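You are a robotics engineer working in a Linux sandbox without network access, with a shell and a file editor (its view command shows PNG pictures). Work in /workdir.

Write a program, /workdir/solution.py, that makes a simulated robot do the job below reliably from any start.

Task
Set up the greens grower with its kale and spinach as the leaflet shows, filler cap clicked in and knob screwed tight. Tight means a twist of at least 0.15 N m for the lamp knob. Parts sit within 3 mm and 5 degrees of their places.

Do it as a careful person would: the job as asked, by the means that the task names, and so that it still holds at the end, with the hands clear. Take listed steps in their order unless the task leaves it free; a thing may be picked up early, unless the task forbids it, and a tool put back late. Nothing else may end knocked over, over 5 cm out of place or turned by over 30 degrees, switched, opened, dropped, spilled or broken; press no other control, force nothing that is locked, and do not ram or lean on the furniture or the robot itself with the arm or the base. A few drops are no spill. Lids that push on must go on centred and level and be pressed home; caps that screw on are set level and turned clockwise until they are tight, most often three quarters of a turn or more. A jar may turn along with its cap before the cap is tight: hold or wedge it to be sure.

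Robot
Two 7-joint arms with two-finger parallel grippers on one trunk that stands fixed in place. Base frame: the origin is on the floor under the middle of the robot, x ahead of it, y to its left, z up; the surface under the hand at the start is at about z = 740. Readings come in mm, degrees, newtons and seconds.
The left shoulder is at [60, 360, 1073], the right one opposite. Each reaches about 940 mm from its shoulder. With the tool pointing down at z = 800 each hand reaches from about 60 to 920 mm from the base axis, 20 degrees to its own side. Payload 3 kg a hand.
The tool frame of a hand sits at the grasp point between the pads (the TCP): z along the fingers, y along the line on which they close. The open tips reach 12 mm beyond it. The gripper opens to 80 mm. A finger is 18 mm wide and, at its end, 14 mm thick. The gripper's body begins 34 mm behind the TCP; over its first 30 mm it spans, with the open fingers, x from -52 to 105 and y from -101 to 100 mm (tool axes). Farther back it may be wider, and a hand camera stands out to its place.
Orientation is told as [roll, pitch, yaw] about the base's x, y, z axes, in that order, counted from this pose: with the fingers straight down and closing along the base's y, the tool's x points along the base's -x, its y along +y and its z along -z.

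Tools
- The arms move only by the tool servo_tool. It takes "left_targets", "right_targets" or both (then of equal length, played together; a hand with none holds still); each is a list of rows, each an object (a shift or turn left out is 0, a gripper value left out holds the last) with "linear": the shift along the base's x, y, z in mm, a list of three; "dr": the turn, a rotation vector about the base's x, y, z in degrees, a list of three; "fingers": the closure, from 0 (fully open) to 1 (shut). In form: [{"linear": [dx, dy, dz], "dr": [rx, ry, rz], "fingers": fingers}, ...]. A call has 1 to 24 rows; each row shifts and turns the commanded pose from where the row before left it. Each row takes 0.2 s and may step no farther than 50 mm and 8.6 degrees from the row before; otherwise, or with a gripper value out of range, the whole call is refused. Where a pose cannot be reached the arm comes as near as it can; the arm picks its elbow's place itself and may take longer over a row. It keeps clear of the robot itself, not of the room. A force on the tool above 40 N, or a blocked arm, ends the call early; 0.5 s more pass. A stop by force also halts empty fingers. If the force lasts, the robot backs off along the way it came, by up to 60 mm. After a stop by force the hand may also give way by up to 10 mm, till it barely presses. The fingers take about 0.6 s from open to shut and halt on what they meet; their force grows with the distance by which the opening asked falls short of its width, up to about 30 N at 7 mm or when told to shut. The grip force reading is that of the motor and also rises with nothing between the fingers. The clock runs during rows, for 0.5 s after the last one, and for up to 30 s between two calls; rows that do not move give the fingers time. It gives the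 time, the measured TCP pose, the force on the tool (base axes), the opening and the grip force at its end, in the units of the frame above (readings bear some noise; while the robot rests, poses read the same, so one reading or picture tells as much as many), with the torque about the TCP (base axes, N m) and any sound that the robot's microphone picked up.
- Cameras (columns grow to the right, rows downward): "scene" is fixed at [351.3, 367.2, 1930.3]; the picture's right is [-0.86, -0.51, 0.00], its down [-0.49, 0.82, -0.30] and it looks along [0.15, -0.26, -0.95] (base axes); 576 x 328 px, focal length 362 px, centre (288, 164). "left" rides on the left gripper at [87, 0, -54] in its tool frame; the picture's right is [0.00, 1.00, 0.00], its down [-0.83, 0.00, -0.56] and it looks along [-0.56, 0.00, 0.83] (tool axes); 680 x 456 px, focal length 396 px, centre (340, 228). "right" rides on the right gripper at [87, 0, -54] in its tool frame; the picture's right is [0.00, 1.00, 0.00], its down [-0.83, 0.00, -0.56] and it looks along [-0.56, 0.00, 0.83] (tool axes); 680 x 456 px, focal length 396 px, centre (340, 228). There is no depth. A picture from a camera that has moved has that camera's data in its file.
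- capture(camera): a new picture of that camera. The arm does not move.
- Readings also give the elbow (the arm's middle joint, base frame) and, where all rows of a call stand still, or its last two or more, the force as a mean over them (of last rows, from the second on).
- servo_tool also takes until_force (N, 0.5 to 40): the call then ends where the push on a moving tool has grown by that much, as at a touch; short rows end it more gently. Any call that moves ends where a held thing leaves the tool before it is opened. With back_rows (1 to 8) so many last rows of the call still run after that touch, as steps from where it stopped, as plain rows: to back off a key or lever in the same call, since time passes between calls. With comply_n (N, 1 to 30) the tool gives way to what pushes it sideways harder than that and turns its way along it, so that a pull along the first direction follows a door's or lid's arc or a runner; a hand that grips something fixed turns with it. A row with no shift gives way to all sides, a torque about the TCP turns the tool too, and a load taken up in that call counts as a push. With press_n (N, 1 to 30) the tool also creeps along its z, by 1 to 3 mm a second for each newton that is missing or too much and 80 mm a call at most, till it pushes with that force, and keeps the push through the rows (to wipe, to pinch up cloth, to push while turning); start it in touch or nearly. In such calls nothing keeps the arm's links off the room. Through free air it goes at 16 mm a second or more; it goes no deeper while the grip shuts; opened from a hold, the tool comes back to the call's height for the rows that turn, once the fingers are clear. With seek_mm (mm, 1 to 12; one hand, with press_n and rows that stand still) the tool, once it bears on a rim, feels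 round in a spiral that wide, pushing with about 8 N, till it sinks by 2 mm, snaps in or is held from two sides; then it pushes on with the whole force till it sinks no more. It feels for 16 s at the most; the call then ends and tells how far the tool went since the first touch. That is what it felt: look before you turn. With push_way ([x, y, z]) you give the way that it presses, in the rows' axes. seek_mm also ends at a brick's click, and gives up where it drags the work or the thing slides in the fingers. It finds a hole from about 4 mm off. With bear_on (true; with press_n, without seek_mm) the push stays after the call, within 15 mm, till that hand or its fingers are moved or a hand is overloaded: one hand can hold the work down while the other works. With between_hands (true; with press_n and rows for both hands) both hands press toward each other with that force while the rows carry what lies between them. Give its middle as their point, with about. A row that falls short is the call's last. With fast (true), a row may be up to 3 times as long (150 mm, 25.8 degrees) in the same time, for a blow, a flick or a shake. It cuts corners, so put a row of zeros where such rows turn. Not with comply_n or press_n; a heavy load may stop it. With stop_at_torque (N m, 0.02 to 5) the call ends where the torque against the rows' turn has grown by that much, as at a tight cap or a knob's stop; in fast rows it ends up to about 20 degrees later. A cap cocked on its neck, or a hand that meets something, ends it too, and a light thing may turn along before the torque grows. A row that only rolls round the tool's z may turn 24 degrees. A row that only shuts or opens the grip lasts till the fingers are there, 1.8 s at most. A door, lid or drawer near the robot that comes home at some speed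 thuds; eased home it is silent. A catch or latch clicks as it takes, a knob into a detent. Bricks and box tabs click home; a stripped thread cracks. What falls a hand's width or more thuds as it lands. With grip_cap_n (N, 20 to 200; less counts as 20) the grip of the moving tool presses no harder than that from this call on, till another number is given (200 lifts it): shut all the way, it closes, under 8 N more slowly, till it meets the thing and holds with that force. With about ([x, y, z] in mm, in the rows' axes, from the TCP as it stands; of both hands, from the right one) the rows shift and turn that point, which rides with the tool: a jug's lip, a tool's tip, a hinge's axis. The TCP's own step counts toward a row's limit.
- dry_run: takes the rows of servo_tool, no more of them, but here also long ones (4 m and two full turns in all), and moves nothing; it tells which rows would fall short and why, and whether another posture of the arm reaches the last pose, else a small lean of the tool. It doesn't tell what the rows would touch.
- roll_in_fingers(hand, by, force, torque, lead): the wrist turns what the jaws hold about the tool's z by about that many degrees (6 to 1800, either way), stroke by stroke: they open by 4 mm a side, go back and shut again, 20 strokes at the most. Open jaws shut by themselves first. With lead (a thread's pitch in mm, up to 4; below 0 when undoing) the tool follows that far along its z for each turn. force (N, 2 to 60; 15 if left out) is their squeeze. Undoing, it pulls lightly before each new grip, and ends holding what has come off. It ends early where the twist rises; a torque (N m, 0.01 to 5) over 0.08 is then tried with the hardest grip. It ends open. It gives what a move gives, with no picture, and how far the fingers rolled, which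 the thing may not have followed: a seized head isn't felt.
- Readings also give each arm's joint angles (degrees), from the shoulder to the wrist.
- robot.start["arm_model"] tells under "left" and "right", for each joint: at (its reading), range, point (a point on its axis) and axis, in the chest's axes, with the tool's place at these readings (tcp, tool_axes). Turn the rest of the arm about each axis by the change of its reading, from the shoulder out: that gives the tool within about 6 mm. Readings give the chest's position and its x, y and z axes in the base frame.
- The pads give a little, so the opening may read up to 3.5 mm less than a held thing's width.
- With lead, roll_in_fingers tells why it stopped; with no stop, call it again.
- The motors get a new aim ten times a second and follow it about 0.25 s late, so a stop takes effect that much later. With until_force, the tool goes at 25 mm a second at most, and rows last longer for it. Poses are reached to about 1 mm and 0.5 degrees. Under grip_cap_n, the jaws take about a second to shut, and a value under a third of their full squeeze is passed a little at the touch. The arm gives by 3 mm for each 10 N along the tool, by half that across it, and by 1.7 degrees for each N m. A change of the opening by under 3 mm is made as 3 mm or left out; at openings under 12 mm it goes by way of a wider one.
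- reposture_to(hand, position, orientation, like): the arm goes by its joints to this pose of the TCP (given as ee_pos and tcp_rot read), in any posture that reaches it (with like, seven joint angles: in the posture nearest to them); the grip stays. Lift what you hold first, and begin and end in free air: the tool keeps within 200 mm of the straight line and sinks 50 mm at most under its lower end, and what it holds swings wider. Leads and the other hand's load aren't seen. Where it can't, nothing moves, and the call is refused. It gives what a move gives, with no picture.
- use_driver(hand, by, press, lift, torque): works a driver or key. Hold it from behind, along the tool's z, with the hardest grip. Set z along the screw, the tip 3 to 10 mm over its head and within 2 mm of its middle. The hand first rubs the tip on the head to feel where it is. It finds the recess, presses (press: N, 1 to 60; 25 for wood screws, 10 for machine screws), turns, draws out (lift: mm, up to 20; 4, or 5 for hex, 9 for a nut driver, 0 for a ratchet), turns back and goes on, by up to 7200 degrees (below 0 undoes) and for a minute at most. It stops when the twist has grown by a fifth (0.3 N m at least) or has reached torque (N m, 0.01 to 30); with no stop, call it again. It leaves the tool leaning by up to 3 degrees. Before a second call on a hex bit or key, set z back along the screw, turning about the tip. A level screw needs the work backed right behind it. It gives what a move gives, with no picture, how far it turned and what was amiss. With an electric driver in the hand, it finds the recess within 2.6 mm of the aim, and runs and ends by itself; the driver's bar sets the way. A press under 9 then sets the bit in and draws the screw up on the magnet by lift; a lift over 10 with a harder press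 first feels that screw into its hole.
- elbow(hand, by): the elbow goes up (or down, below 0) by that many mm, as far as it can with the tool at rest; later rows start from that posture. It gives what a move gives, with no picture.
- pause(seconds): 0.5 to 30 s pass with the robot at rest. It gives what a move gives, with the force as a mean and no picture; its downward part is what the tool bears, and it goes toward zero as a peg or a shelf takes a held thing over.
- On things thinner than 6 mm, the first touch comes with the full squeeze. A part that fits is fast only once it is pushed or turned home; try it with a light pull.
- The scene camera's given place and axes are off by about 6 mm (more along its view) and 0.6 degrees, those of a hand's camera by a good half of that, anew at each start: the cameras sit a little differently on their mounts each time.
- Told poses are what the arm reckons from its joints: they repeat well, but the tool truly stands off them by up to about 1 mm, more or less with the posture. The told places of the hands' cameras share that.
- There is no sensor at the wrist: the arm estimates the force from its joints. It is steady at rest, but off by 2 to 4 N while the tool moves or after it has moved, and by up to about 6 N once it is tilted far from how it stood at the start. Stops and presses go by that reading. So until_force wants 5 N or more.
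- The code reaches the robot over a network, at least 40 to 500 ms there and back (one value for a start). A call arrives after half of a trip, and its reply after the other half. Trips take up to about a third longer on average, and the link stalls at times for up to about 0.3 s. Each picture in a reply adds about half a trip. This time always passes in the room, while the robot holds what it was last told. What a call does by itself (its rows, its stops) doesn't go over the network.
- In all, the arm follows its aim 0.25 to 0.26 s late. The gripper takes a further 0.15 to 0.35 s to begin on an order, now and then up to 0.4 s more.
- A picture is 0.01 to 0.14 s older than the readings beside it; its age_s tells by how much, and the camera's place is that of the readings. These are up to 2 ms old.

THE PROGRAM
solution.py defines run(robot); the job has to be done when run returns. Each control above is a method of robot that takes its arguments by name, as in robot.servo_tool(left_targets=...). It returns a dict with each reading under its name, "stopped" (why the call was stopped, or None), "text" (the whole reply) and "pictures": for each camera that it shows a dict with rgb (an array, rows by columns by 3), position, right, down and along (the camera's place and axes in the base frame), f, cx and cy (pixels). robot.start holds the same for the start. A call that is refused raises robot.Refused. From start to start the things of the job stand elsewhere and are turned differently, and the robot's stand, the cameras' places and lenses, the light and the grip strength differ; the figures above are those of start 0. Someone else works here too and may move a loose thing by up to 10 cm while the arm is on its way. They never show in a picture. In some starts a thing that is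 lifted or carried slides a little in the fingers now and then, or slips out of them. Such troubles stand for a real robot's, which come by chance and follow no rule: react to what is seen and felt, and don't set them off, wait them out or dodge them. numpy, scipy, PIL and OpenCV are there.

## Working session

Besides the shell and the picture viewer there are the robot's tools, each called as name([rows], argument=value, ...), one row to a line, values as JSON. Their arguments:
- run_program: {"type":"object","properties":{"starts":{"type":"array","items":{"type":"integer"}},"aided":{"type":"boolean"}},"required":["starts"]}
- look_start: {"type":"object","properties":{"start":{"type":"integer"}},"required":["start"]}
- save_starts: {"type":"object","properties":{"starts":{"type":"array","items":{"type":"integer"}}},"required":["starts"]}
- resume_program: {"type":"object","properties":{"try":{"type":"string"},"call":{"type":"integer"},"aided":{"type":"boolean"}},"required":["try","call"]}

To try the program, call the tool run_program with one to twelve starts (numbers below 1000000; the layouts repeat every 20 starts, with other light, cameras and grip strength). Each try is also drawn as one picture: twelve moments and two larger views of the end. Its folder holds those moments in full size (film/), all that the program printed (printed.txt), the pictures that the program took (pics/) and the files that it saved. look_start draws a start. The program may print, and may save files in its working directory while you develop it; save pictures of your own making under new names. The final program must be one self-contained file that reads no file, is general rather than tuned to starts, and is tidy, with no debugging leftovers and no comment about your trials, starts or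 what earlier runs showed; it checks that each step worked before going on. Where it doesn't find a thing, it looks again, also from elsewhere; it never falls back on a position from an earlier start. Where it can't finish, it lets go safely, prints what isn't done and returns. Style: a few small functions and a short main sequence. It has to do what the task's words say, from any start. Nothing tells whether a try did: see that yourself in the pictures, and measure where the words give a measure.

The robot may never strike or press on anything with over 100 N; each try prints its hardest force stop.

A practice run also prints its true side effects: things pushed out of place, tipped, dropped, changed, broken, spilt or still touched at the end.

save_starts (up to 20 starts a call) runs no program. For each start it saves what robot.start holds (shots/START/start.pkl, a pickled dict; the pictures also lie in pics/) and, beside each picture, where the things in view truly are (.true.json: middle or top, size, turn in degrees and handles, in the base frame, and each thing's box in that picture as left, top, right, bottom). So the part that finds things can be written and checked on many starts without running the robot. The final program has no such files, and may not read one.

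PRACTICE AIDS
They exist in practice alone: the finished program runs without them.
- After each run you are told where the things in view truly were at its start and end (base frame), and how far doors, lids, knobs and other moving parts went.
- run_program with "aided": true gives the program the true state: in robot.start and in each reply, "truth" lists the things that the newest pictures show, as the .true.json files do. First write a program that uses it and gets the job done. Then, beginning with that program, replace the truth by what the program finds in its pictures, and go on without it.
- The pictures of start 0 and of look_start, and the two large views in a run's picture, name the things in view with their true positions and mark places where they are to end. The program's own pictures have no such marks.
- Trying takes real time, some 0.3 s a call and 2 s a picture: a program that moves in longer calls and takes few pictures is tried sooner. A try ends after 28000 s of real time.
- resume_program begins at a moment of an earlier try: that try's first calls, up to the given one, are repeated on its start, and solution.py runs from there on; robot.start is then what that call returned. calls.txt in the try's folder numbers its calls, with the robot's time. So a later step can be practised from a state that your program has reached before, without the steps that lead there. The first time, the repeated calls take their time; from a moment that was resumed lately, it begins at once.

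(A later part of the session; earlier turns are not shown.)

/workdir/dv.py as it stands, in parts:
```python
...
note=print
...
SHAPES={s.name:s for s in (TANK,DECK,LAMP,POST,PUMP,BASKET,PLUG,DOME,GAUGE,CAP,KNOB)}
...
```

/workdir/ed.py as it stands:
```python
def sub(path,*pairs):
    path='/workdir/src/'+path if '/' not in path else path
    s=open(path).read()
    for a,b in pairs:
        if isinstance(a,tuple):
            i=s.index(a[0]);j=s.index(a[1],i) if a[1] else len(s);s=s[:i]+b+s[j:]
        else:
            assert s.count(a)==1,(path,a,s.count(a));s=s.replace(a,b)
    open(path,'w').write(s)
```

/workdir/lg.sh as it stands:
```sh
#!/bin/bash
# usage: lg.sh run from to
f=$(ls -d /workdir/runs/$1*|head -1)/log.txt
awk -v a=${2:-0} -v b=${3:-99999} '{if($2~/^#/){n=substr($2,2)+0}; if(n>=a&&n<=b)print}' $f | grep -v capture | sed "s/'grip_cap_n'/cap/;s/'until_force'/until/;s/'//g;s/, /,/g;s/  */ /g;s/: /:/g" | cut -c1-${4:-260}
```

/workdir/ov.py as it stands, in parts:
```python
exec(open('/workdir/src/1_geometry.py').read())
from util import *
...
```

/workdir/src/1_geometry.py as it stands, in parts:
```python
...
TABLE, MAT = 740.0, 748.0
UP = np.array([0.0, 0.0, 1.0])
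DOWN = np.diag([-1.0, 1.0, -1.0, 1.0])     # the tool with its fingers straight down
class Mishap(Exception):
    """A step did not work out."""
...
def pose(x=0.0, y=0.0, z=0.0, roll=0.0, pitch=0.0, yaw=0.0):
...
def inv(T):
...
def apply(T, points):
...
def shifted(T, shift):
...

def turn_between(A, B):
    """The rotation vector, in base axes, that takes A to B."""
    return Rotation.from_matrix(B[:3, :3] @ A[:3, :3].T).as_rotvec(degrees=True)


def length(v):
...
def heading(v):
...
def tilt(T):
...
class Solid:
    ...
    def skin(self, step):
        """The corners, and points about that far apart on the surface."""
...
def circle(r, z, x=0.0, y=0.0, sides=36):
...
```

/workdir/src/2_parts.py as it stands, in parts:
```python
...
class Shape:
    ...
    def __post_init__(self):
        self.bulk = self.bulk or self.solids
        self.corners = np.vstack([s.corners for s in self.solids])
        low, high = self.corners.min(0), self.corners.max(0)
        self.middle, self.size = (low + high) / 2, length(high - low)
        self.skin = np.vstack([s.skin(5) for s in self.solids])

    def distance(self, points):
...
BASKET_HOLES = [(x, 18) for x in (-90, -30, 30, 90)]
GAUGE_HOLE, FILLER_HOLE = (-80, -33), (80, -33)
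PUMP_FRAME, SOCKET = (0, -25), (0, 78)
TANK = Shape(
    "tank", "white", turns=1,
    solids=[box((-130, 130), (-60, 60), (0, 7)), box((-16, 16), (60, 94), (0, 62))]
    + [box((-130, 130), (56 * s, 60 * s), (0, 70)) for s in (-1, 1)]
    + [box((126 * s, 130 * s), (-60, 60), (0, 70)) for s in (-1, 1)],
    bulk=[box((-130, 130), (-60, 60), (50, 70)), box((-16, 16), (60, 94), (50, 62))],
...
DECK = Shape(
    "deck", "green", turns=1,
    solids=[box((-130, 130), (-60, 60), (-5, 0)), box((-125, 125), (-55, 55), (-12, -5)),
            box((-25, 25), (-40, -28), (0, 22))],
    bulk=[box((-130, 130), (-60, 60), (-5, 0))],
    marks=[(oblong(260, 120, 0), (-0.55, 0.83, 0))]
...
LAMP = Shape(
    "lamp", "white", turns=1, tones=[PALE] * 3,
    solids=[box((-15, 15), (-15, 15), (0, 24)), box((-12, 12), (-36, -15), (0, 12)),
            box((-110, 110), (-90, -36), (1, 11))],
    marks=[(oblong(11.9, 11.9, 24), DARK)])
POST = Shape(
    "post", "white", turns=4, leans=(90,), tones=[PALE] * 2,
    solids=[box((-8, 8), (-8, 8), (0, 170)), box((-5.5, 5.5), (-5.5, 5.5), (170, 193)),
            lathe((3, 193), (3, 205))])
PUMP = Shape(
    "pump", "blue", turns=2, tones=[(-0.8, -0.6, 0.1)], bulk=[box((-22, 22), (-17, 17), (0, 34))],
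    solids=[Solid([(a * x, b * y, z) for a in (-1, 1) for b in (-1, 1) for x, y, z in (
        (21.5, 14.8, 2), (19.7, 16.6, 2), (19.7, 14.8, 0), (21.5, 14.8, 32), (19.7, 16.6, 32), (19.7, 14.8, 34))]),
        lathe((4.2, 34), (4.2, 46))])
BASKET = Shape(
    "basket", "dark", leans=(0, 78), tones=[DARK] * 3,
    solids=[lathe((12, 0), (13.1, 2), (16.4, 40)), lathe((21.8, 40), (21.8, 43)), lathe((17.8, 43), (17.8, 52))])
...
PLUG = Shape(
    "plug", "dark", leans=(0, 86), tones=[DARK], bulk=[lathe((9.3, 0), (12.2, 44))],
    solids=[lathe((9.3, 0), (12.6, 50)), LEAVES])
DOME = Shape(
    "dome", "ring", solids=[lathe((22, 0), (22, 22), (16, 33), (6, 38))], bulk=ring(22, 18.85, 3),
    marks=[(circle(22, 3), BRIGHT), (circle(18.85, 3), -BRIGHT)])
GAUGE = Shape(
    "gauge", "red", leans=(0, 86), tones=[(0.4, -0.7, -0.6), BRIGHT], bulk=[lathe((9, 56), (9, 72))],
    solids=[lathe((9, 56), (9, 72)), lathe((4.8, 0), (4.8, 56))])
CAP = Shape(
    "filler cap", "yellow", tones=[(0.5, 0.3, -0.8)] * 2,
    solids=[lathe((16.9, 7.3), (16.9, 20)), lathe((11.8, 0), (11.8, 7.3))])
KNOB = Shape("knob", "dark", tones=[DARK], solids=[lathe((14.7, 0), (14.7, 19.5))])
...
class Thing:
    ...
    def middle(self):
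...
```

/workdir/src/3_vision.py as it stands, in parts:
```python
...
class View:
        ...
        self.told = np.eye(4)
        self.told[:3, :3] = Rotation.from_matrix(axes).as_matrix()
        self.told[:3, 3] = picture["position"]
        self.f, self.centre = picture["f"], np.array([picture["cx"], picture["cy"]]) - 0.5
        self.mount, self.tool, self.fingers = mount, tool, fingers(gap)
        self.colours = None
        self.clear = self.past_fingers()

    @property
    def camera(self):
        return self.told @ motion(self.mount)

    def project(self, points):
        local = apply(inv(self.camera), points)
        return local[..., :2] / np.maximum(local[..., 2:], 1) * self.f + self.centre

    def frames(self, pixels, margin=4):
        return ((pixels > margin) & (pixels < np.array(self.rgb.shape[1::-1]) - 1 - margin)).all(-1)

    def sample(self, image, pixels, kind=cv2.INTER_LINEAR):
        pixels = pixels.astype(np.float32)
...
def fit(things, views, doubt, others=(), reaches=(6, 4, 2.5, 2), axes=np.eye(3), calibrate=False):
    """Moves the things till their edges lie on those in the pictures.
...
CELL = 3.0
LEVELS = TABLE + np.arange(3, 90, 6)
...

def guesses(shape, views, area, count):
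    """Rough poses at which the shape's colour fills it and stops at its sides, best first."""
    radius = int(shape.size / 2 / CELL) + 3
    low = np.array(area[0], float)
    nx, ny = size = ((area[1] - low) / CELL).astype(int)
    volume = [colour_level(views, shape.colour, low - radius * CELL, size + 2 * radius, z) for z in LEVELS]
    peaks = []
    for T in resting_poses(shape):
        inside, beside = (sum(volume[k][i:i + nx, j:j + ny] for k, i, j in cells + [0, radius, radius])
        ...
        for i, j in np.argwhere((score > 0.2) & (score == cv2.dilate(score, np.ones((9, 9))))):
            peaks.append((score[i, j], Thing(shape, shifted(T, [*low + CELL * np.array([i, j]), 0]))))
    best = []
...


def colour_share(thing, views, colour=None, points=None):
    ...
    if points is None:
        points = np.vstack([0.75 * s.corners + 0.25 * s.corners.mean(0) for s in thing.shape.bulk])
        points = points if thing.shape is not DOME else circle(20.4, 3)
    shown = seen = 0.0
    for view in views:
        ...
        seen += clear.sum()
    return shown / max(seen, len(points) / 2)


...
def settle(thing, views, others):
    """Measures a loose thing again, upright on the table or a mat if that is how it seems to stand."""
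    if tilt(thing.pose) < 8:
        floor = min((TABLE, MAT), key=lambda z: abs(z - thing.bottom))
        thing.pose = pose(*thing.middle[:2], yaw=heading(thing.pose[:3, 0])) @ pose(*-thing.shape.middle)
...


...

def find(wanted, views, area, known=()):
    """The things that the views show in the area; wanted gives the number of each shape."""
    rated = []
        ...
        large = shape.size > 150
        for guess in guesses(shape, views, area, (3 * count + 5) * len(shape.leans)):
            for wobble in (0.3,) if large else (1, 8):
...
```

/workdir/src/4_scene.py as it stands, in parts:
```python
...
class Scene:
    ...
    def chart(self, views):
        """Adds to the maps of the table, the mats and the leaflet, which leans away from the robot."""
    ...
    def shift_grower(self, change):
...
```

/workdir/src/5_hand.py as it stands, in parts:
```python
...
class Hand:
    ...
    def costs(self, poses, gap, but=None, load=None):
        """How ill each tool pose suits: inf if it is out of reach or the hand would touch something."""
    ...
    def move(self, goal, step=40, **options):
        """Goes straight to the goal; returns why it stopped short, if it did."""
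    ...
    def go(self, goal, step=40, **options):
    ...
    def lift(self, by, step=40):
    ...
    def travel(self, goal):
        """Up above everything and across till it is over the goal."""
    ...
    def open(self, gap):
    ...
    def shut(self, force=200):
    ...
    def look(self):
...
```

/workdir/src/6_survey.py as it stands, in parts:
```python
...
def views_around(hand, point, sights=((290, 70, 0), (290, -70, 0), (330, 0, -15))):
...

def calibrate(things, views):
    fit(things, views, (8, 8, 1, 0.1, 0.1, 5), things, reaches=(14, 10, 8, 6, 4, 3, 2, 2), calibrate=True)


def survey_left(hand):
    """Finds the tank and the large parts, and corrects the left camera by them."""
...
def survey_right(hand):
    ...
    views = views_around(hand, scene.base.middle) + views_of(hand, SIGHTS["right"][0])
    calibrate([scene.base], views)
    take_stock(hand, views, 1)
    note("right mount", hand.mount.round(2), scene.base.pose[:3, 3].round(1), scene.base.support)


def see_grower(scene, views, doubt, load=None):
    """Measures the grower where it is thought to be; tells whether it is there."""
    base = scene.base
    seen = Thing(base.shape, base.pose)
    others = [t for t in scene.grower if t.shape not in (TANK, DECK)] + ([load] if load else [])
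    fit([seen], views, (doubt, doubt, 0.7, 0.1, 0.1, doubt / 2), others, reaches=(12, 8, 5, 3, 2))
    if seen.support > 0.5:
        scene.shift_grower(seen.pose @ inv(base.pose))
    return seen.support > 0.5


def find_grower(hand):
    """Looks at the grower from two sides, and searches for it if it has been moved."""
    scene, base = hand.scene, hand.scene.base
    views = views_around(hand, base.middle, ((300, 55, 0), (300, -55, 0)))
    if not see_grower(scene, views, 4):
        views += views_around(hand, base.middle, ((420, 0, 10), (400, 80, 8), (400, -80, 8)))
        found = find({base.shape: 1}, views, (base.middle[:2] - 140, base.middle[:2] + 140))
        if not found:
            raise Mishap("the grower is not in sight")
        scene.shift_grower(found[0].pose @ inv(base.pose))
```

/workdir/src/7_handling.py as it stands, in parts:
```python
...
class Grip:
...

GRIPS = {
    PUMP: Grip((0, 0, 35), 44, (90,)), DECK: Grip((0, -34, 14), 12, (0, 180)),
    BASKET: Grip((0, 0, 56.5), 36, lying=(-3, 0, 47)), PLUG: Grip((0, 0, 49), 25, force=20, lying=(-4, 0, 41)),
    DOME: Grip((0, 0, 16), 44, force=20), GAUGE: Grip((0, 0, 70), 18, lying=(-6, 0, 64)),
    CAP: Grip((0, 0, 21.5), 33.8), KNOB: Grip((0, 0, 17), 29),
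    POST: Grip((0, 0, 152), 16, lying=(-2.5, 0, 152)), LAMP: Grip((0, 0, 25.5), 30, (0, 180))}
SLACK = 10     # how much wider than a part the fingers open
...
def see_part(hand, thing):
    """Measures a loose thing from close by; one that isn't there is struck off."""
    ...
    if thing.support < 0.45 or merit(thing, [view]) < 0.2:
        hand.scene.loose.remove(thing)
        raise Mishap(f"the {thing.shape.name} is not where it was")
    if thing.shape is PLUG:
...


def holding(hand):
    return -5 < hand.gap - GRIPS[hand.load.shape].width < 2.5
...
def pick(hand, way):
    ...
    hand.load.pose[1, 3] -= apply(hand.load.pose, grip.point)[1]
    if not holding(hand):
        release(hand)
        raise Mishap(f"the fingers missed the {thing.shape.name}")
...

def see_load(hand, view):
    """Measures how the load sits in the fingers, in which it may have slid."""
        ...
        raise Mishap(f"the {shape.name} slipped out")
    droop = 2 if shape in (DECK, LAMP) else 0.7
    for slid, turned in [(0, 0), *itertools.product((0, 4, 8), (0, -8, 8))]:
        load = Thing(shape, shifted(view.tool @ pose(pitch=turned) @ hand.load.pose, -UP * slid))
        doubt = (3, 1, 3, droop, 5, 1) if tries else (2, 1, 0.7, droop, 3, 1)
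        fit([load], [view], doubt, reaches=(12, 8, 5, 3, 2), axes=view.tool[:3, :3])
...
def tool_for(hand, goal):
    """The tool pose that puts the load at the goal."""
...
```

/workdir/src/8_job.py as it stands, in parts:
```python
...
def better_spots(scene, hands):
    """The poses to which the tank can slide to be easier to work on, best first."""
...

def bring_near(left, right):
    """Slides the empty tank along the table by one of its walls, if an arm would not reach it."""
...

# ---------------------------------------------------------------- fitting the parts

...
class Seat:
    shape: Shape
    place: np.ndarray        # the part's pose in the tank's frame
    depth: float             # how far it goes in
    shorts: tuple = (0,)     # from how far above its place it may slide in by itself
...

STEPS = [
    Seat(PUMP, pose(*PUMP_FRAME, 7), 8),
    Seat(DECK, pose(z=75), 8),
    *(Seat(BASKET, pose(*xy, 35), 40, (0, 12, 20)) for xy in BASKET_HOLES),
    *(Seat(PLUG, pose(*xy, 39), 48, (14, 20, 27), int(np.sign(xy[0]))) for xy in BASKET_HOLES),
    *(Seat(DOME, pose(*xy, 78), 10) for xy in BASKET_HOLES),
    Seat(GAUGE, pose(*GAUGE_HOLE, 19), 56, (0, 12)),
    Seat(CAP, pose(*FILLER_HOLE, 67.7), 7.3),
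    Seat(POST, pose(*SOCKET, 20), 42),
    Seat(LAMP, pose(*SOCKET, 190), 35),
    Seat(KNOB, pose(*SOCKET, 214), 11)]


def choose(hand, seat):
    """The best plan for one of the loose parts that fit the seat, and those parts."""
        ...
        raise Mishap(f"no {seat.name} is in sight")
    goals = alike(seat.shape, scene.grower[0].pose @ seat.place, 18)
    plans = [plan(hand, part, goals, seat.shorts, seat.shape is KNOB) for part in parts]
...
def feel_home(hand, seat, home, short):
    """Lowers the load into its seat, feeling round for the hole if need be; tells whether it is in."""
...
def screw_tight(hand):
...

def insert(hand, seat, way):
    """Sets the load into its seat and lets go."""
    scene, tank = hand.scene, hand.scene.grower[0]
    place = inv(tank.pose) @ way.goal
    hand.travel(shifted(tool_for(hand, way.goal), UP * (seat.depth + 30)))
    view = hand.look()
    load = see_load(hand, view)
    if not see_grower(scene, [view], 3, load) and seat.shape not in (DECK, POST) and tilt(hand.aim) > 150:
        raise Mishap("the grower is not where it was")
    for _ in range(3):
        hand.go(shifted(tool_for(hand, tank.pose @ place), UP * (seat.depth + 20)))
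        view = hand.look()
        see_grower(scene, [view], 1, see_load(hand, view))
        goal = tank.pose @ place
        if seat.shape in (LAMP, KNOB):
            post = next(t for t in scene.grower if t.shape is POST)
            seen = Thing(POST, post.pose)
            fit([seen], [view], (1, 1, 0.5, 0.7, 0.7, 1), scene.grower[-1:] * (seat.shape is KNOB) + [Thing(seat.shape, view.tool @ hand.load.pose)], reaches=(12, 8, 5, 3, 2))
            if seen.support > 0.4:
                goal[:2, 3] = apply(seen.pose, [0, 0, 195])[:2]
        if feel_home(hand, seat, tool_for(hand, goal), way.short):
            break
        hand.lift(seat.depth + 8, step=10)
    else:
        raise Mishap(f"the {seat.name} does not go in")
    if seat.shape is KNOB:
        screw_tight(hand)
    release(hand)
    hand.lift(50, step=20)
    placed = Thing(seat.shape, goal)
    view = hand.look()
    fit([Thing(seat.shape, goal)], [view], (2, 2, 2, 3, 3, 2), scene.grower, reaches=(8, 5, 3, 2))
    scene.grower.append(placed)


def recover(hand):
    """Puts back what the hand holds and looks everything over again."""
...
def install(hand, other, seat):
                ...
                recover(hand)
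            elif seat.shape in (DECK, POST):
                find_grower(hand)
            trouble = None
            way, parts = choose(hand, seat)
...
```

View /workdir/v/a.png

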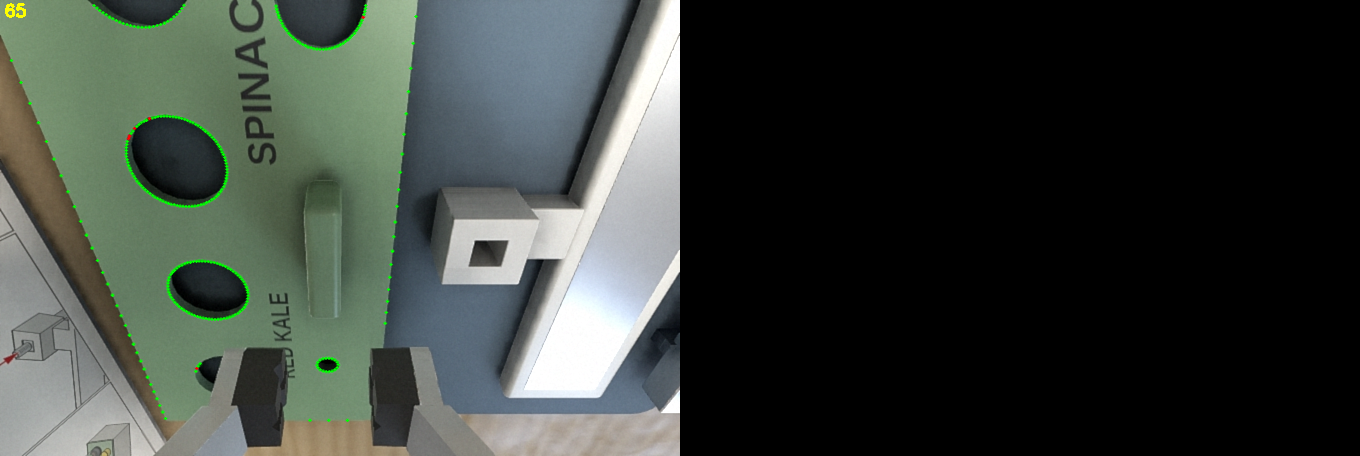

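```bash
cd /workdir; python3 - <<'E'
from ed import sub
sub('1_geometry.py',("def turn_between(",'''def levelled(T, z):
    return pose(*T[:2, 3], z, yaw=heading(T[:3, 0]))


def turn_between('''))
sub('2_parts.py',("        self.skin = np.vstack([s.skin(5) for s in self.solids])\n",'''        self.skin = np.vstack([s.skin(5) for s in self.solids] + [self.solids[0].corners.mean(0)])
        shares = np.random.default_rng(0).random((240 // len(self.bulk), 2, 1))
        self.probes = np.vstack([s.within(shares) for s in self.bulk])
'''))
sub('2_parts.py',("        shares = np.random.default_rng(0).random((240 // len(self.bulk), 2, 1))\n        self.probes = np.vstack([s.within(shares) for s in self.bulk])\n","        self.probes = np.vstack([0.8 * s.skin(self.size / 15) + 0.2 * s.corners.mean(0) for s in self.bulk])\n"))
sub('3_vision.py',('''        points = np.vstack([0.75 * s.corners + 0.25 * s.corners.mean(0) for s in thing.shape.bulk])
        points = points if thing.shape is not DOME else circle(20.4, 3)
''','''        points = thing.shape.probes if thing.shape is not DOME else circle(20.4, 3)
'''),("max(seen, len(points) / 2)","max(seen, len(points) / 4)"))
sub('4_scene.py',('''    @property
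    def base(self):
        """The part by which the grower is best seen."""
        return next((t for t in self.grower if t.shape is DECK), self.grower[0])
''','''    def fitted(self, shape):
        return next((t for t in self.grower if t.shape is shape), None)

    @property
    def base(self):
        """The part by which the grower is best seen."""
        return self.fitted(DECK) or self.fitted(TANK)
'''))
sub('6_survey.py',('''def calibrate(things, views):
    fit(things, views, (8, 8, 1, 0.1, 0.1, 5)''','''def calibrate(things, views):
    """Corrects the camera by the tank on the table and the deck on its mat."""
    for thing in things:
        thing.pose = levelled(thing.pose, TABLE if thing.shape is TANK else MAT + 12)
    fit(things, views, (8, 8, 0.1, 0.1, 0.1, 5)'''),
 ("    calibrate([scene.base], views)\n","    calibrate([scene.base], views)\n    if scene.base.support < 0.6:\n        hand.mount[:] = 0\n        calibrate([scene.base], find_grower(hand) + views)\n"),
 (("def see_grower",None),'''def see_grower(scene, views, doubt, load=None):
    """Measures the grower where it is thought to be; tells whether it is there."""
    base = scene.base
    seen = Thing(base.shape, levelled(base.pose, TABLE if base.shape is TANK else TABLE + 75))
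    others = [t for t in scene.grower if t.shape not in (TANK, DECK)] + ([load] if load else [])
    fit([seen], views, (doubt, doubt, 0.5, 0.1, 0.1, doubt / 2), others, reaches=(12, 8, 5, 3, 2))
    if seen.support > 0.5:
        scene.shift_grower(seen.pose @ inv(base.pose))
    return seen.support > 0.5


def see_fitted(scene, thing, views, load=None):
    """Measures a part of the grower within the play that it has there."""
    seen, lean = Thing(thing.shape, thing.pose), 0.6 if thing.shape is POST else 0.05
    others = [t for t in scene.grower if t is not thing] + ([load] if load else [])
    fit([seen], views, (1, 1, 0.4, lean, lean, 0.5), others, reaches=(8, 5, 3, 2))
    if seen.support > 0.5:
        thing.pose = seen.pose


def find_grower(hand):
    """Looks at the grower from two sides, and searches for it if it has been moved; returns the views."""
    scene, base = hand.scene, hand.scene.base
    views = views_around(hand, base.middle, ((300, 55, 0), (300, -55, 0)))
    for sights in (((430, 0, 15), (400, 80, 8), (400, -80, 8)), ((460, 35, 0), (460, -35, 0)), None):
        if see_grower(scene, views, 4):
            return views
        if sights:
            views += views_around(hand, base.middle, sights)
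            area, floor = (base.middle[:2] - 240, base.middle[:2] + 240), base.bottom - TABLE
            for found in find({base.shape: 1}, views, area, rise=floor):
                scene.shift_grower(found.pose @ inv(base.pose))
    raise Mishap("the grower is not in sight")
'''))
sub('3_vision.py',("def guesses(shape, views, area, count):","def guesses(shape, views, area, count, rise):"),
 ("size + 2 * radius, z) for z in LEVELS]","size + 2 * radius, z + rise)\n              for z in LEVELS]"),
 ("[*low + CELL * np.array([i, j]), 0]","[*low + CELL * np.array([i, j]), rise]"),
 ('''def find(wanted, views, area, known=()):
    """The things that the views show in the area; wanted gives the number of each shape."""''','''def find(wanted, views, area, known=(), rise=0):
    """The things that the views show in the area, on the table or by rise above it.

    wanted gives the number of each shape.
    """'''),("* len(shape.leans)):","* len(shape.leans), rise):"),
 ("    if tilt(thing.pose) < 8:\n        floor","    if tilt(thing.pose) < 8 and thing.bottom < MAT + 10:\n        floor"))
sub('7_handling.py',("GRIPS = {\n","GRIPS = {\n    TANK: Grip((0, -58, 58), 4),\n"),
 ('''        hand.scene.loose.remove(thing)
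        raise Mishap(f"the {thing.shape.name} is not where it was")''','''        hand.scene.loose = [t for t in hand.scene.loose if t is not thing]
        raise Mishap(f"the {thing.shape.name} is not where it was")'''),
 (("def holding","def see_load"),'''def holding(hand, shape):
    width = GRIPS[shape].width
    return max(width - 5, 1.5) < hand.gap < width + 2.5


def release(hand, shape):
    hand.open(GRIPS[shape].width + SLACK)
    hand.load = None


def seize(hand, thing, grasp):
    """Comes down on the thing, looking at it on the way, and shuts the fingers on it."""
    over = shifted(thing.pose @ grasp, UP * 60)
    hand.travel(over)
    release(hand, thing.shape)
    hand.go(over)
    see_part(hand, thing)
    hand.go(shifted(thing.pose @ grasp, UP * 30))
    hand.go(thing.pose @ grasp, step=6, until_force=8)
    hand.shut(GRIPS[thing.shape].force)
    if not holding(hand, thing.shape):
        release(hand, thing.shape)
        raise Mishap(f"the fingers missed the {thing.shape.name}")


def pick(hand, way):
    thing = way.thing
    thing.pose = way.start
    seize(hand, thing, way.grasp)
    held = inv(hand.pose) @ thing.pose
    held[1, 3] -= apply(held, way.grasp[:3, 3])[1]
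    hand.scene.loose.remove(thing)
    hand.load, hand.source = Thing(thing.shape, held, greenness=thing.greenness), thing.pose
    hand.lift(30, step=12)


'''),("    if not holding(hand):\n        hand.load = None","    if not holding(hand, shape):\n        hand.load = None"),
 ("(2, 1, 0.7, droop, 3, 1)","(1.5, 1, 0.3, droop, 0.5, 0.7)"),("droop = 2 if shape in (DECK, LAMP) else 0.7","droop = 2 if shape in (DECK, LAMP) else 0.5"),
 ("    release(hand)\n    hand.lift(40","    release(hand, hand.load.shape)\n    hand.lift(40"))
sub('8_job.py',(("def bring_near","# ---------------------------------------------------------------- fitting"),'''def slide_tank(left, right):
    """Slides the empty tank by one of its walls to where the arms work better; tells whether it did."""
    scene, tank = left.scene, left.scene.base
    walls = [(0, -58, 0), (-40, 58, 0), (40, 58, 0), (-128, 0, 90), (128, 0, 90)]
    grasps = [pose(x, y, 58, yaw=yaw + flip, pitch=lean) @ DOWN
              for x, y, yaw in walls for flip in (0, 180) for lean in (0, 15, -15)]
    for goal in itertools.islice(better_spots(scene, (left, right)), 20):
        way = (inv(tank.pose) @ goal)[:3, 3]
        cost = sum(left.costs([T @ grasp for grasp in grasps], 4 + SLACK, tank) for T in (tank.pose, goal))
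        cost += [abs(np.cross(grasp[:3, 3], way)[2]) / length(way) + 2 * (180 - tilt(grasp)) for grasp in grasps]
        if cost.min() < np.inf:
            grasp = grasps[cost.argmin()]
            note("slide", way.round(), turn_between(tank.pose, goal).round(), grasp[:3, 3])
            seize(left, tank, grasp)
            left.move(goal @ grasp, step=10)
            tank.pose = left.aim @ inv(grasp)
            release(left, TANK)
            left.lift(40, step=15)
            return True
    return False


def bring_near(left, right):
    for _ in range(4):
        try:
            if not slide_tank(left, right):
                return
        except Mishap as mishap:
            note("MISHAP", mishap)
        left.scene.chart(find_grower(left))


'''),
 ("    place: np.ndarray        # the part's pose in the tank's frame\n","    on: Shape                # the part that takes it\n    place: np.ndarray        # its pose in that part's frame\n"),
 (("STEPS = [","def choose"),'''STEPS = [
    Seat(PUMP, TANK, pose(*PUMP_FRAME, 7), 8),
    Seat(DECK, TANK, pose(z=75), 8),
    *(Seat(BASKET, DECK, pose(*xy, -40), 40, (0, 12, 20)) for xy in BASKET_HOLES),
    *(Seat(PLUG, DECK, pose(*xy, -36), 48, (14, 20, 27), int(np.sign(xy[0]))) for xy in BASKET_HOLES),
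    *(Seat(DOME, DECK, pose(*xy, 3), 10) for xy in BASKET_HOLES),
    Seat(GAUGE, DECK, pose(*GAUGE_HOLE, -56), 56, (0, 12)),
    Seat(CAP, DECK, pose(*FILLER_HOLE, -7.3), 7.3),
    Seat(POST, TANK, pose(*SOCKET, 20), 42),
    Seat(LAMP, POST, pose(z=170), 35),
    Seat(KNOB, POST, pose(z=194), 11)]


'''),("scene.grower[0].pose @ seat.place, 18)","scene.fitted(seat.on).pose @ seat.place, 18)"),
 (("def insert(","def recover"),'''def insert(hand, seat, way):
    """Sets the load into its seat and lets go."""
    scene, host = hand.scene, hand.scene.fitted(seat.on)
    place = inv(host.pose) @ way.goal
    hand.travel(shifted(tool_for(hand, way.goal), UP * (seat.depth + 30)))
    view = hand.look()
    load = see_load(hand, view)
    blind = seat.shape in (DECK, POST) or tilt(hand.aim) < 150
    if not blind and not see_grower(scene, [view], 3, load):
        raise Mishap("the grower is not where it was")
    for _ in range(3):
        hand.go(shifted(tool_for(hand, host.pose @ place), UP * (seat.depth + 22)))
        view = hand.look()
        load = see_load(hand, view)
        if host.shape is POST:
            see_fitted(scene, host, [view], load)
        elif not blind:
            see_grower(scene, [view], 1, load)
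        if feel_home(hand, seat, tool_for(hand, host.pose @ place), way.short):
            break
        hand.lift(seat.depth + 8, step=10)
    else:
        raise Mishap(f"the {seat.name} does not go in")
    if seat.shape is KNOB:
        screw_tight(hand)
    release(hand, seat.shape)
    hand.lift(50, step=20)
    placed = Thing(seat.shape, host.pose @ seat.place)
    view = hand.look()
    fit([Thing(seat.shape, placed.pose)], [view], (2, 2, 2, 3, 3, 2), scene.grower, reaches=(8, 5, 3, 2))
    scene.grower.append(placed)


'''),
 ('''            elif seat.shape in (DECK, POST):
                find_grower(hand)
''','''            if seat.shape in (DECK, POST):
                see_fitted(hand.scene, hand.scene.fitted(TANK), find_grower(hand))
'''))
E
./build.sh; python3 -c "
from dv import *
print({s.name:len(s.probes) for s in SHAPES.values()})"
```

```text
{'tank': 98, 'deck': 106, 'lamp': 92, 'post': 143, 'pump': 360, 'basket': 725, 'plug': 266, 'dome': 264, 'gauge': 128, 'filler cap': 566, 'knob': 552}
```

run_program(starts=[41,43,44])

```text
start 41: the program ran to its end; ended at 1160 s after 620 calls; force stops 1, the hardest at 45 N; side effects: none; picture: runs/012_start41/film.png
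truly, at the start (base frame, mm): grower tank middle [570.0, 8.0, 775.0], turned 177.0 degrees; water pump middle [726.0, -159.0, 771.0], turned -93.0 degrees; planting deck middle [679.0, 343.0, 765.0], turned -94.0 degrees; net basket middle [493.0, -182.0, 774.0], turned -90.0 degrees; kale plug middle [544.0, -315.0, 773.0], turned 11.0 degrees; clear dome middle [641.0, -182.0, 767.0], turned -90.0 degrees; net basket middle [493.0, -254.0, 774.0], turned -90.0 degrees; kale plug middle [578.0, -133.0, 765.0], turned -118.0 degrees; clear dome middle [641.0, -254.0, 767.0], turned -90.0 degrees; net basket middle [493.0, -326.0, 774.0], turned -90.0 degrees; spinach plug middle [494.0, -462.0, 751.0], turned 157.0 degrees; clear dome middle [641.0, -326.0, 767.0], turned -90.0 degrees; net basket middle [412.0, -252.0, 766.0], turned 133.0 degrees; spinach plug middle [567.0, -254.0, 773.0], turned -90.0 degrees; clear dome middle [599.0, -397.0, 767.0], turned 57.0 degrees; water gauge middle [713.0, -398.0, 784.0], turned -90.0 degrees
truly, at the end (base frame, mm): grower tank middle [568.0, -1.0, 775.0], turned -178.0 degrees; planting deck middle [566.0, 17.0, 820.0], turned -178.0 degrees; net basket middle [657.0, 3.0, 801.0], turned -67.0 degrees; kale plug middle [658.0, 4.0, 804.0], turned 49.0 degrees; clear dome middle [598.0, 1.0, 837.0], turned -140.0 degrees; net basket middle [597.0, 0.0, 801.0], turned -58.0 degrees; kale plug middle [598.0, 0.0, 804.0], turned -96.0 degrees; clear dome middle [538.0, -1.0, 837.0], turned -77.0 degrees; net basket middle [538.0, -2.0, 801.0], turned -47.0 degrees; spinach plug middle [497.0, 29.0, 826.0], turned -108.0 degrees; clear dome middle [478.0, -3.0, 837.0], turned -42.0 degrees; net basket middle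 [477.0, -4.0, 801.0], turned 157.0 degrees; spinach plug middle [538.0, -1.0, 804.0], turned -57.0 degrees; clear dome middle [656.0, 3.0, 837.0], turned 97.0 degrees; water gauge middle [646.0, 53.0, 795.0], turned 1.0 degrees; lamp post middle [467.0, 360.0, 763.0], turned 16.0 degrees
EXC Mishap('the filler cap is not where it was')

start 43: the program ran to its end; ended at 387 s after 170 calls; force stops 0; side effects: none; picture: runs/012_start43/film.png
truly, at the start (base frame, mm): grower tank middle [803.0, 97.0, 775.0], turned -179.0 degrees; water pump middle [813.0, -82.0, 771.0], turned -90.0 degrees; planting deck middle [784.0, 420.0, 765.0], turned -90.0 degrees; net basket middle [593.0, -82.0, 774.0], turned -90.0 degrees; kale plug middle [667.0, -226.0, 773.0], turned -90.0 degrees; clear dome middle [734.0, -38.0, 766.0], turned -59.0 degrees; net basket middle [593.0, -154.0, 774.0], turned -90.0 degrees; kale plug middle [659.0, -76.0, 773.0], turned -30.0 degrees; clear dome middle [748.0, -130.0, 767.0], turned 127.0 degrees; net basket middle [609.0, -219.0, 774.0], turned 98.0 degrees; spinach plug middle [660.0, -278.0, 773.0], turned 48.0 degrees; clear dome middle [741.0, -226.0, 767.0], turned -90.0 degrees; net basket middle [560.0, -326.0, 774.0], turned 19.0 degrees; spinach plug middle [667.0, -154.0, 773.0], turned -90.0 degrees; clear dome middle [628.0, -347.0, 764.0], turned -108.0 degrees; water gauge middle [813.0, -298.0, 784.0], turned -90.0 degrees
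truly, at the end (base frame, mm): grower tank middle [604.0, 52.0, 775.0], turned 172.0 degrees; water pump middle [610.0, 95.0, 773.0], turned -6.0 degrees; planting deck middle [784.0, 420.0, 765.0], turned -90.0 degrees; net basket middle [593.0, -82.0, 774.0], turned -90.0 degrees; kale plug middle [667.0, -226.0, 773.0], turned -90.0 degrees; clear dome middle [734.0, -38.0, 766.0], turned -59.0 degrees; net basket middle [593.0, -154.0, 774.0], turned -90.0 degrees; kale plug middle [659.0, -76.0, 773.0], turned -30.0 degrees; clear dome middle [748.0, -130.0, 767.0], turned 127.0 degrees; net basket middle [609.0, -219.0, 774.0], turned 98.0 degrees; spinach plug middle [660.0, -278.0, 773.0], turned 48.0 degrees; clear dome middle [741.0, -226.0, 767.0], turned -90.0 degrees; net basket middle [560.0, -326.0, 774.0], turned 19.0 degrees; spinach plug middle [667.0, -154.0, 773.0], turned -90.0 degrees; clear dome middle [628.0, -347.0, 764.0], turned -108.0 degrees; water gauge middle [813.0, -298.0, 784.0], turned -90.0 degrees
EXC Mishap('no pump is in sight')

start 44: the program ran to its end; ended at 737 s after 528 calls; force stops 0; side effects: grower left is still touched; picture: runs/012_start44/film.png
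truly, at the start (base frame, mm): grower tank middle [584.0, 53.0, 775.0], turned -8.0 degrees; water pump middle [763.0, -132.0, 771.0], turned -90.0 degrees; planting deck middle [733.0, 404.0, 765.0], turned -93.0 degrees; net basket middle [543.0, -132.0, 774.0], turned -90.0 degrees; kale plug middle [637.0, -135.0, 773.0], turned -55.0 degrees; clear dome middle [691.0, -132.0, 767.0], turned -90.0 degrees; net basket middle [543.0, -204.0, 774.0], turned -90.0 degrees; kale plug middle [624.0, -198.0, 773.0], turned -137.0 degrees; clear dome middle [691.0, -204.0, 767.0], turned -90.0 degrees; net basket middle [542.0, -296.0, 774.0], turned -116.0 degrees; spinach plug middle [626.0, -379.0, 773.0], turned -104.0 degrees; clear dome middle [691.0, -276.0, 767.0], turned -90.0 degrees; net basket middle [508.0, -375.0, 774.0], turned 156.0 degrees; spinach plug middle [639.0, -320.0, 773.0], turned -115.0 degrees; clear dome middle [686.0, -379.0, 767.0], turned -59.0 degrees; water gauge middle [763.0, -348.0, 784.0], turned -90.0 degrees
truly, at the end (base frame, mm): grower tank middle [584.0, 53.0, 775.0], turned -8.0 degrees; planting deck middle [582.0, 36.0, 820.0], turned -8.0 degrees; net basket middle [555.0, 58.0, 801.0], turned -86.0 degrees; kale plug middle [495.0, 65.0, 804.0], turned -24.0 degrees; clear dome middle [674.0, 42.0, 837.0], turned -108.0 degrees; net basket middle [496.0, 66.0, 801.0], turned -57.0 degrees; kale plug middle [555.0, 58.0, 804.0], turned -121.0 degrees; clear dome middle [556.0, 57.0, 837.0], turned -150.0 degrees; net basket middle [615.0, 50.0, 801.0], turned -96.0 degrees; spinach plug middle [673.0, 41.0, 804.0], turned -73.0 degrees; clear dome middle [615.0, 49.0, 837.0], turned -69.0 degrees; net basket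 middle [674.0, 41.0, 801.0], turned -172.0 degrees; spinach plug middle [616.0, 50.0, 804.0], turned -83.0 degrees; clear dome middle [496.0, 66.0, 837.0], turned -28.0 degrees; water gauge middle [499.0, 15.0, 795.0], turned -18.0 degrees; lamp post middle [524.0, 417.0, 763.0], turned 17.0 degrees
EXC Mishap("stopped in row 6 (left hand): the force on the tool changed by as much as was asked; the commanded pose now lies on the row's line, as far alo
```

```bash
cd /workdir; ./lg.sh 012_start44 0 999 150 | grep -E 'insert|sought|pressed|MISHAP|mount' | cut -c1-90 | paste -sd';' ; echo; n=$(grep -n 'plan filler' runs/012_start44/log.txt | head -1 | cut -d: -f1); tail -n +$n runs/012_start44/log.txt | grep -v capture | sed "s/'//g;s/, /,/g;s/  */ /g" | cut -c1-220 | sed -n '13,52p'
```

```text
35 left mount [-1.76 0.23 5.73 0.11 0.12 -0.63] [582.9 35.4 740. ] -8 0.9477611940298507;71 right mount [-0.29 -0.13 -8.45 -0.01 0.25 -0. ] [581.7 32.8 740. ] 0.825880758807588;102 insert pump [0.68 0.55 0.65];137 insert deck [-0.17 0. -0.14];166 insert basket [ 0.79 0.56 -0.2 ];188 insert basket [-0.18 0.86 -0.74];214 insert basket [0.35 0.22 0.13];239 insert basket [ 0.3 0.29 -0.1 ];262 insert kale plug [ 0.08 0.03 13.72];286 insert kale plug [-0.14 0.58 14.18];310 insert spinach plug [ 0.13 -0.2 14.27];335 insert spinach plug [-0.5 0.45 14.37];360 insert dome [ 0.17 0.02 -0.4 ];386 insert dome [ 0.15 -0.21 -0.21];412 insert dome [ 0.14 0.56 -0.03];437 insert dome [0.53 0.51 0.17];462 insert gauge [-0.15 0.57 -0.08];485 insert filler cap [0.26 0.53 2.9 ];490 sought filler cap [-0.44 3.13 -1.5 ];493 pressed filler cap [ 0.66 3.83 -4.1 ];520 MISHAP the fingers missed the post;565 MISHAP the fingers missed the post;610 MISHAP the fingers missed the post;655 MISHAP the fingers missed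 the post;696 MISHAP stopped in row 6 (left hand):the force on the tool changed by as much as was as;737 MISHAP stopped in row 6 (left hand):the force on the tool changed by as much as was as

480 fit filler cap [366] d [ 1.61 -0.36 0.16] [-0. 0.1 0. ] sup 0.47
480 fit filler cap [366] d [-2.42 -0.12 2.09] [-0. 2.8 0. ] sup 0.74
480 fit filler cap [366] d [-1.42 0.11 3.47] [ 0. 5.7 -0. ] sup 0.78
480 fit filler cap [366] d [-1.7 -0.18 -0.15] [-0. -0.3 0. ] sup 0.73
480 fit filler cap [366] d [-2.89 -0.03 -1.06] [-0. -0.3 -0. ] sup 0.67
480 fit filler cap [366] d [-1.93 0.16 0.03] [0. 4.2 0. ] sup 0.88
480 fit filler cap [366] d [-3.09 -0.09 -2.85] [-0. -2.5 -0. ] sup 0.77
480 fit filler cap [366] d [-0.91 0.06 -0.85] [ 0. 0.4 -0. ] sup 0.03
480 fit filler cap [366] d [-2.75 0.16 -3.28] [-0. 2.8 -0. ] sup 0.87
480 fit filler cap [366] d [-0.98 0.08 -0.88] [ 0. 0.5 -0. ] sup 0.03
480 fit deck [366] d [0.43 0.58 0.05] [ 0. -0. -0.2] sup 0.96
482 #367 servo r {n: 3,d: [-0.4,-2.2,-83.2]} [657.2,-11.9,863.5] [-0.2,3.7,71.9] F [0.4,-1.8,0.3] g 32.1 28.1 
482 fit filler cap [368] d [-0.07 -0.27 -0.05] [-0. -0. 0.] sup 0.89
482 fit deck [368] d [-0.04 -0.07 -0.01] [ 0. 0. -0.1] sup 0.72
483 #369 servo r {n: 2,d: [-0.4,-0.2,-18.1]} [656.1,-12.3,845.3] [-0.2,3.7,71.8] F [1.6,0.0,0.5] g 32.1 27.8 
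485 #371 servo r {until_force: 6,n: 8,d: [0.0,0.0,-15.3]} [656.3,-12.3,836.4] [-0.1,3.8,71.8] F [-0.3,-0.1,0.0] g 32.1 28.4 STOP row 7 (right hand): force 
485 insert filler cap [0.26 0.53 2.9 ]
490 #372 servo r {press_n: 8,seek_mm: 4,n: 3,d: [0,0,0]} [655.6,-9.7,832.0] [-0.4,2.9,71.8] F [-0.3,-1.4,2.1] g 32.1 28.2 STOP row 3 (right hand): it sank and bears again,or is held from two sides the right tool went sin
490 sought filler cap [-0.44 3.13 -1.5 ]
493 #373 servo r {press_n: 28,n: 10,d: [0,0,0]} [656.7,-9.0,829.4] [-0.5,2.7,71.8] F [-9.0,-8.5,28.5] g 32.1 28.3 heard: snap
493 pressed filler cap [ 0.66 3.83 -4.1 ]
495 #375 servo r {n: 1,d: [0,0,0],f: 0.45} [656.5,-9.1,829.3] [-0.4,2.7,71.8] F [0.8,-1.4,-0.7] g 44.0 0.0 
496 #376 servo r {n: 3,d: [0.0,0.0,50.0]} [655.7,-10.2,863.7] [-0.6,3.1,71.8] F [-0.9,0.1,-1.7] g 44.0 0.1 
496 fit filler cap [377] d [ 0.02 0.24 -0.64] [ 0.1 0. -0. ] sup 0.97
498 #378 servo r {n: 2,d: [0.0,0.0,66.6]} [655.1,-9.9,930.5] [-0.3,3.2,71.9] F [-0.2,0.5,-0.5] g 44.0 0.0 
500 #379 repos r {} [379.1,-540.1,1060.1] [0.0,0.0,-0.2] F [1.5,-1.3,0.2] g 44.0 0.1 
502 #380 servo l {n: 1,d: [0,0,0],f: 0.0} [379.5,540.4,1059.9] [-0.1,-0.1,-0.2] F [0.0,-1.4,0.9] g 79.9 0.1 
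505 #381 repos l {} [507.9,1.6,964.5] [0.2,0.0,22.9] F [0.5,-1.8,-0.7] g 79.9 0.1 
509 #383 repos l {} [578.8,115.2,964.9] [0.1,0.0,-87.0] F [-0.3,-0.7,1.2] g 79.9 0.0 
509 fit deck [382,384] d [0.9 2.42 0.11] [-0. -0. 0.] sup 0.59
509 fit tank [382,384] d [-0.43 -0.45 -0.02] [ 0. -0. 0.2] sup 0.85
509 plan post [104]
512 #385 repos l {} [520.6,368.2,940.9] [0.0,33.3,-92.9] F [1.0,-0.9,-0.1] g 79.9 0.0 
513 #386 servo l {n: 1,d: [0,0,0],f: 0.68} [520.1,367.6,940.7] [-0.2,33.7,-93.0] F [1.3,0.5,-0.5] g 26.5 0.1 
515 #387 servo l {n: 3,d: [0.0,0.0,-115.0]} [520.5,367.6,826.7] [-0.1,33.8,-92.9] F [1.1,0.7,1.6] g 26.5 0.1 
515 fit post [388] d [-0.61 0.77 -0.08] [-0.3 -0. -0.1] sup 0.91
516 #389 servo l {n: 1,d: [-0.7,0.8,-29.8]} [519.3,368.5,796.5] [0.0,33.2,-92.8] F [1.9,-0.3,-0.4] g 26.5 0.1 
518 #390 servo l {until_force: 8,n: 6,d: [0.0,0.0,-30.0]} [519.6,368.4,766.4] [0.0,33.2,-92.9] F [1.1,-0.3,0.5] g 26.5 0.1 
519 #391 servo l {grip_cap_n: 200,n: 2,d: [0,0,0],f: 1.0} [519.5,368.5,766.5] [0.0,33.2,-92.9] F [0.5,-0.5,1.7] g 24.0 27.9 
520 #392 servo l {n: 1,d: [0,0,0],f: 0.68} [519.5,368.5,766.5] [0.0,33.2,-92.8] F [1.3,-0.3,0.4] g 25.9 0.1 
```

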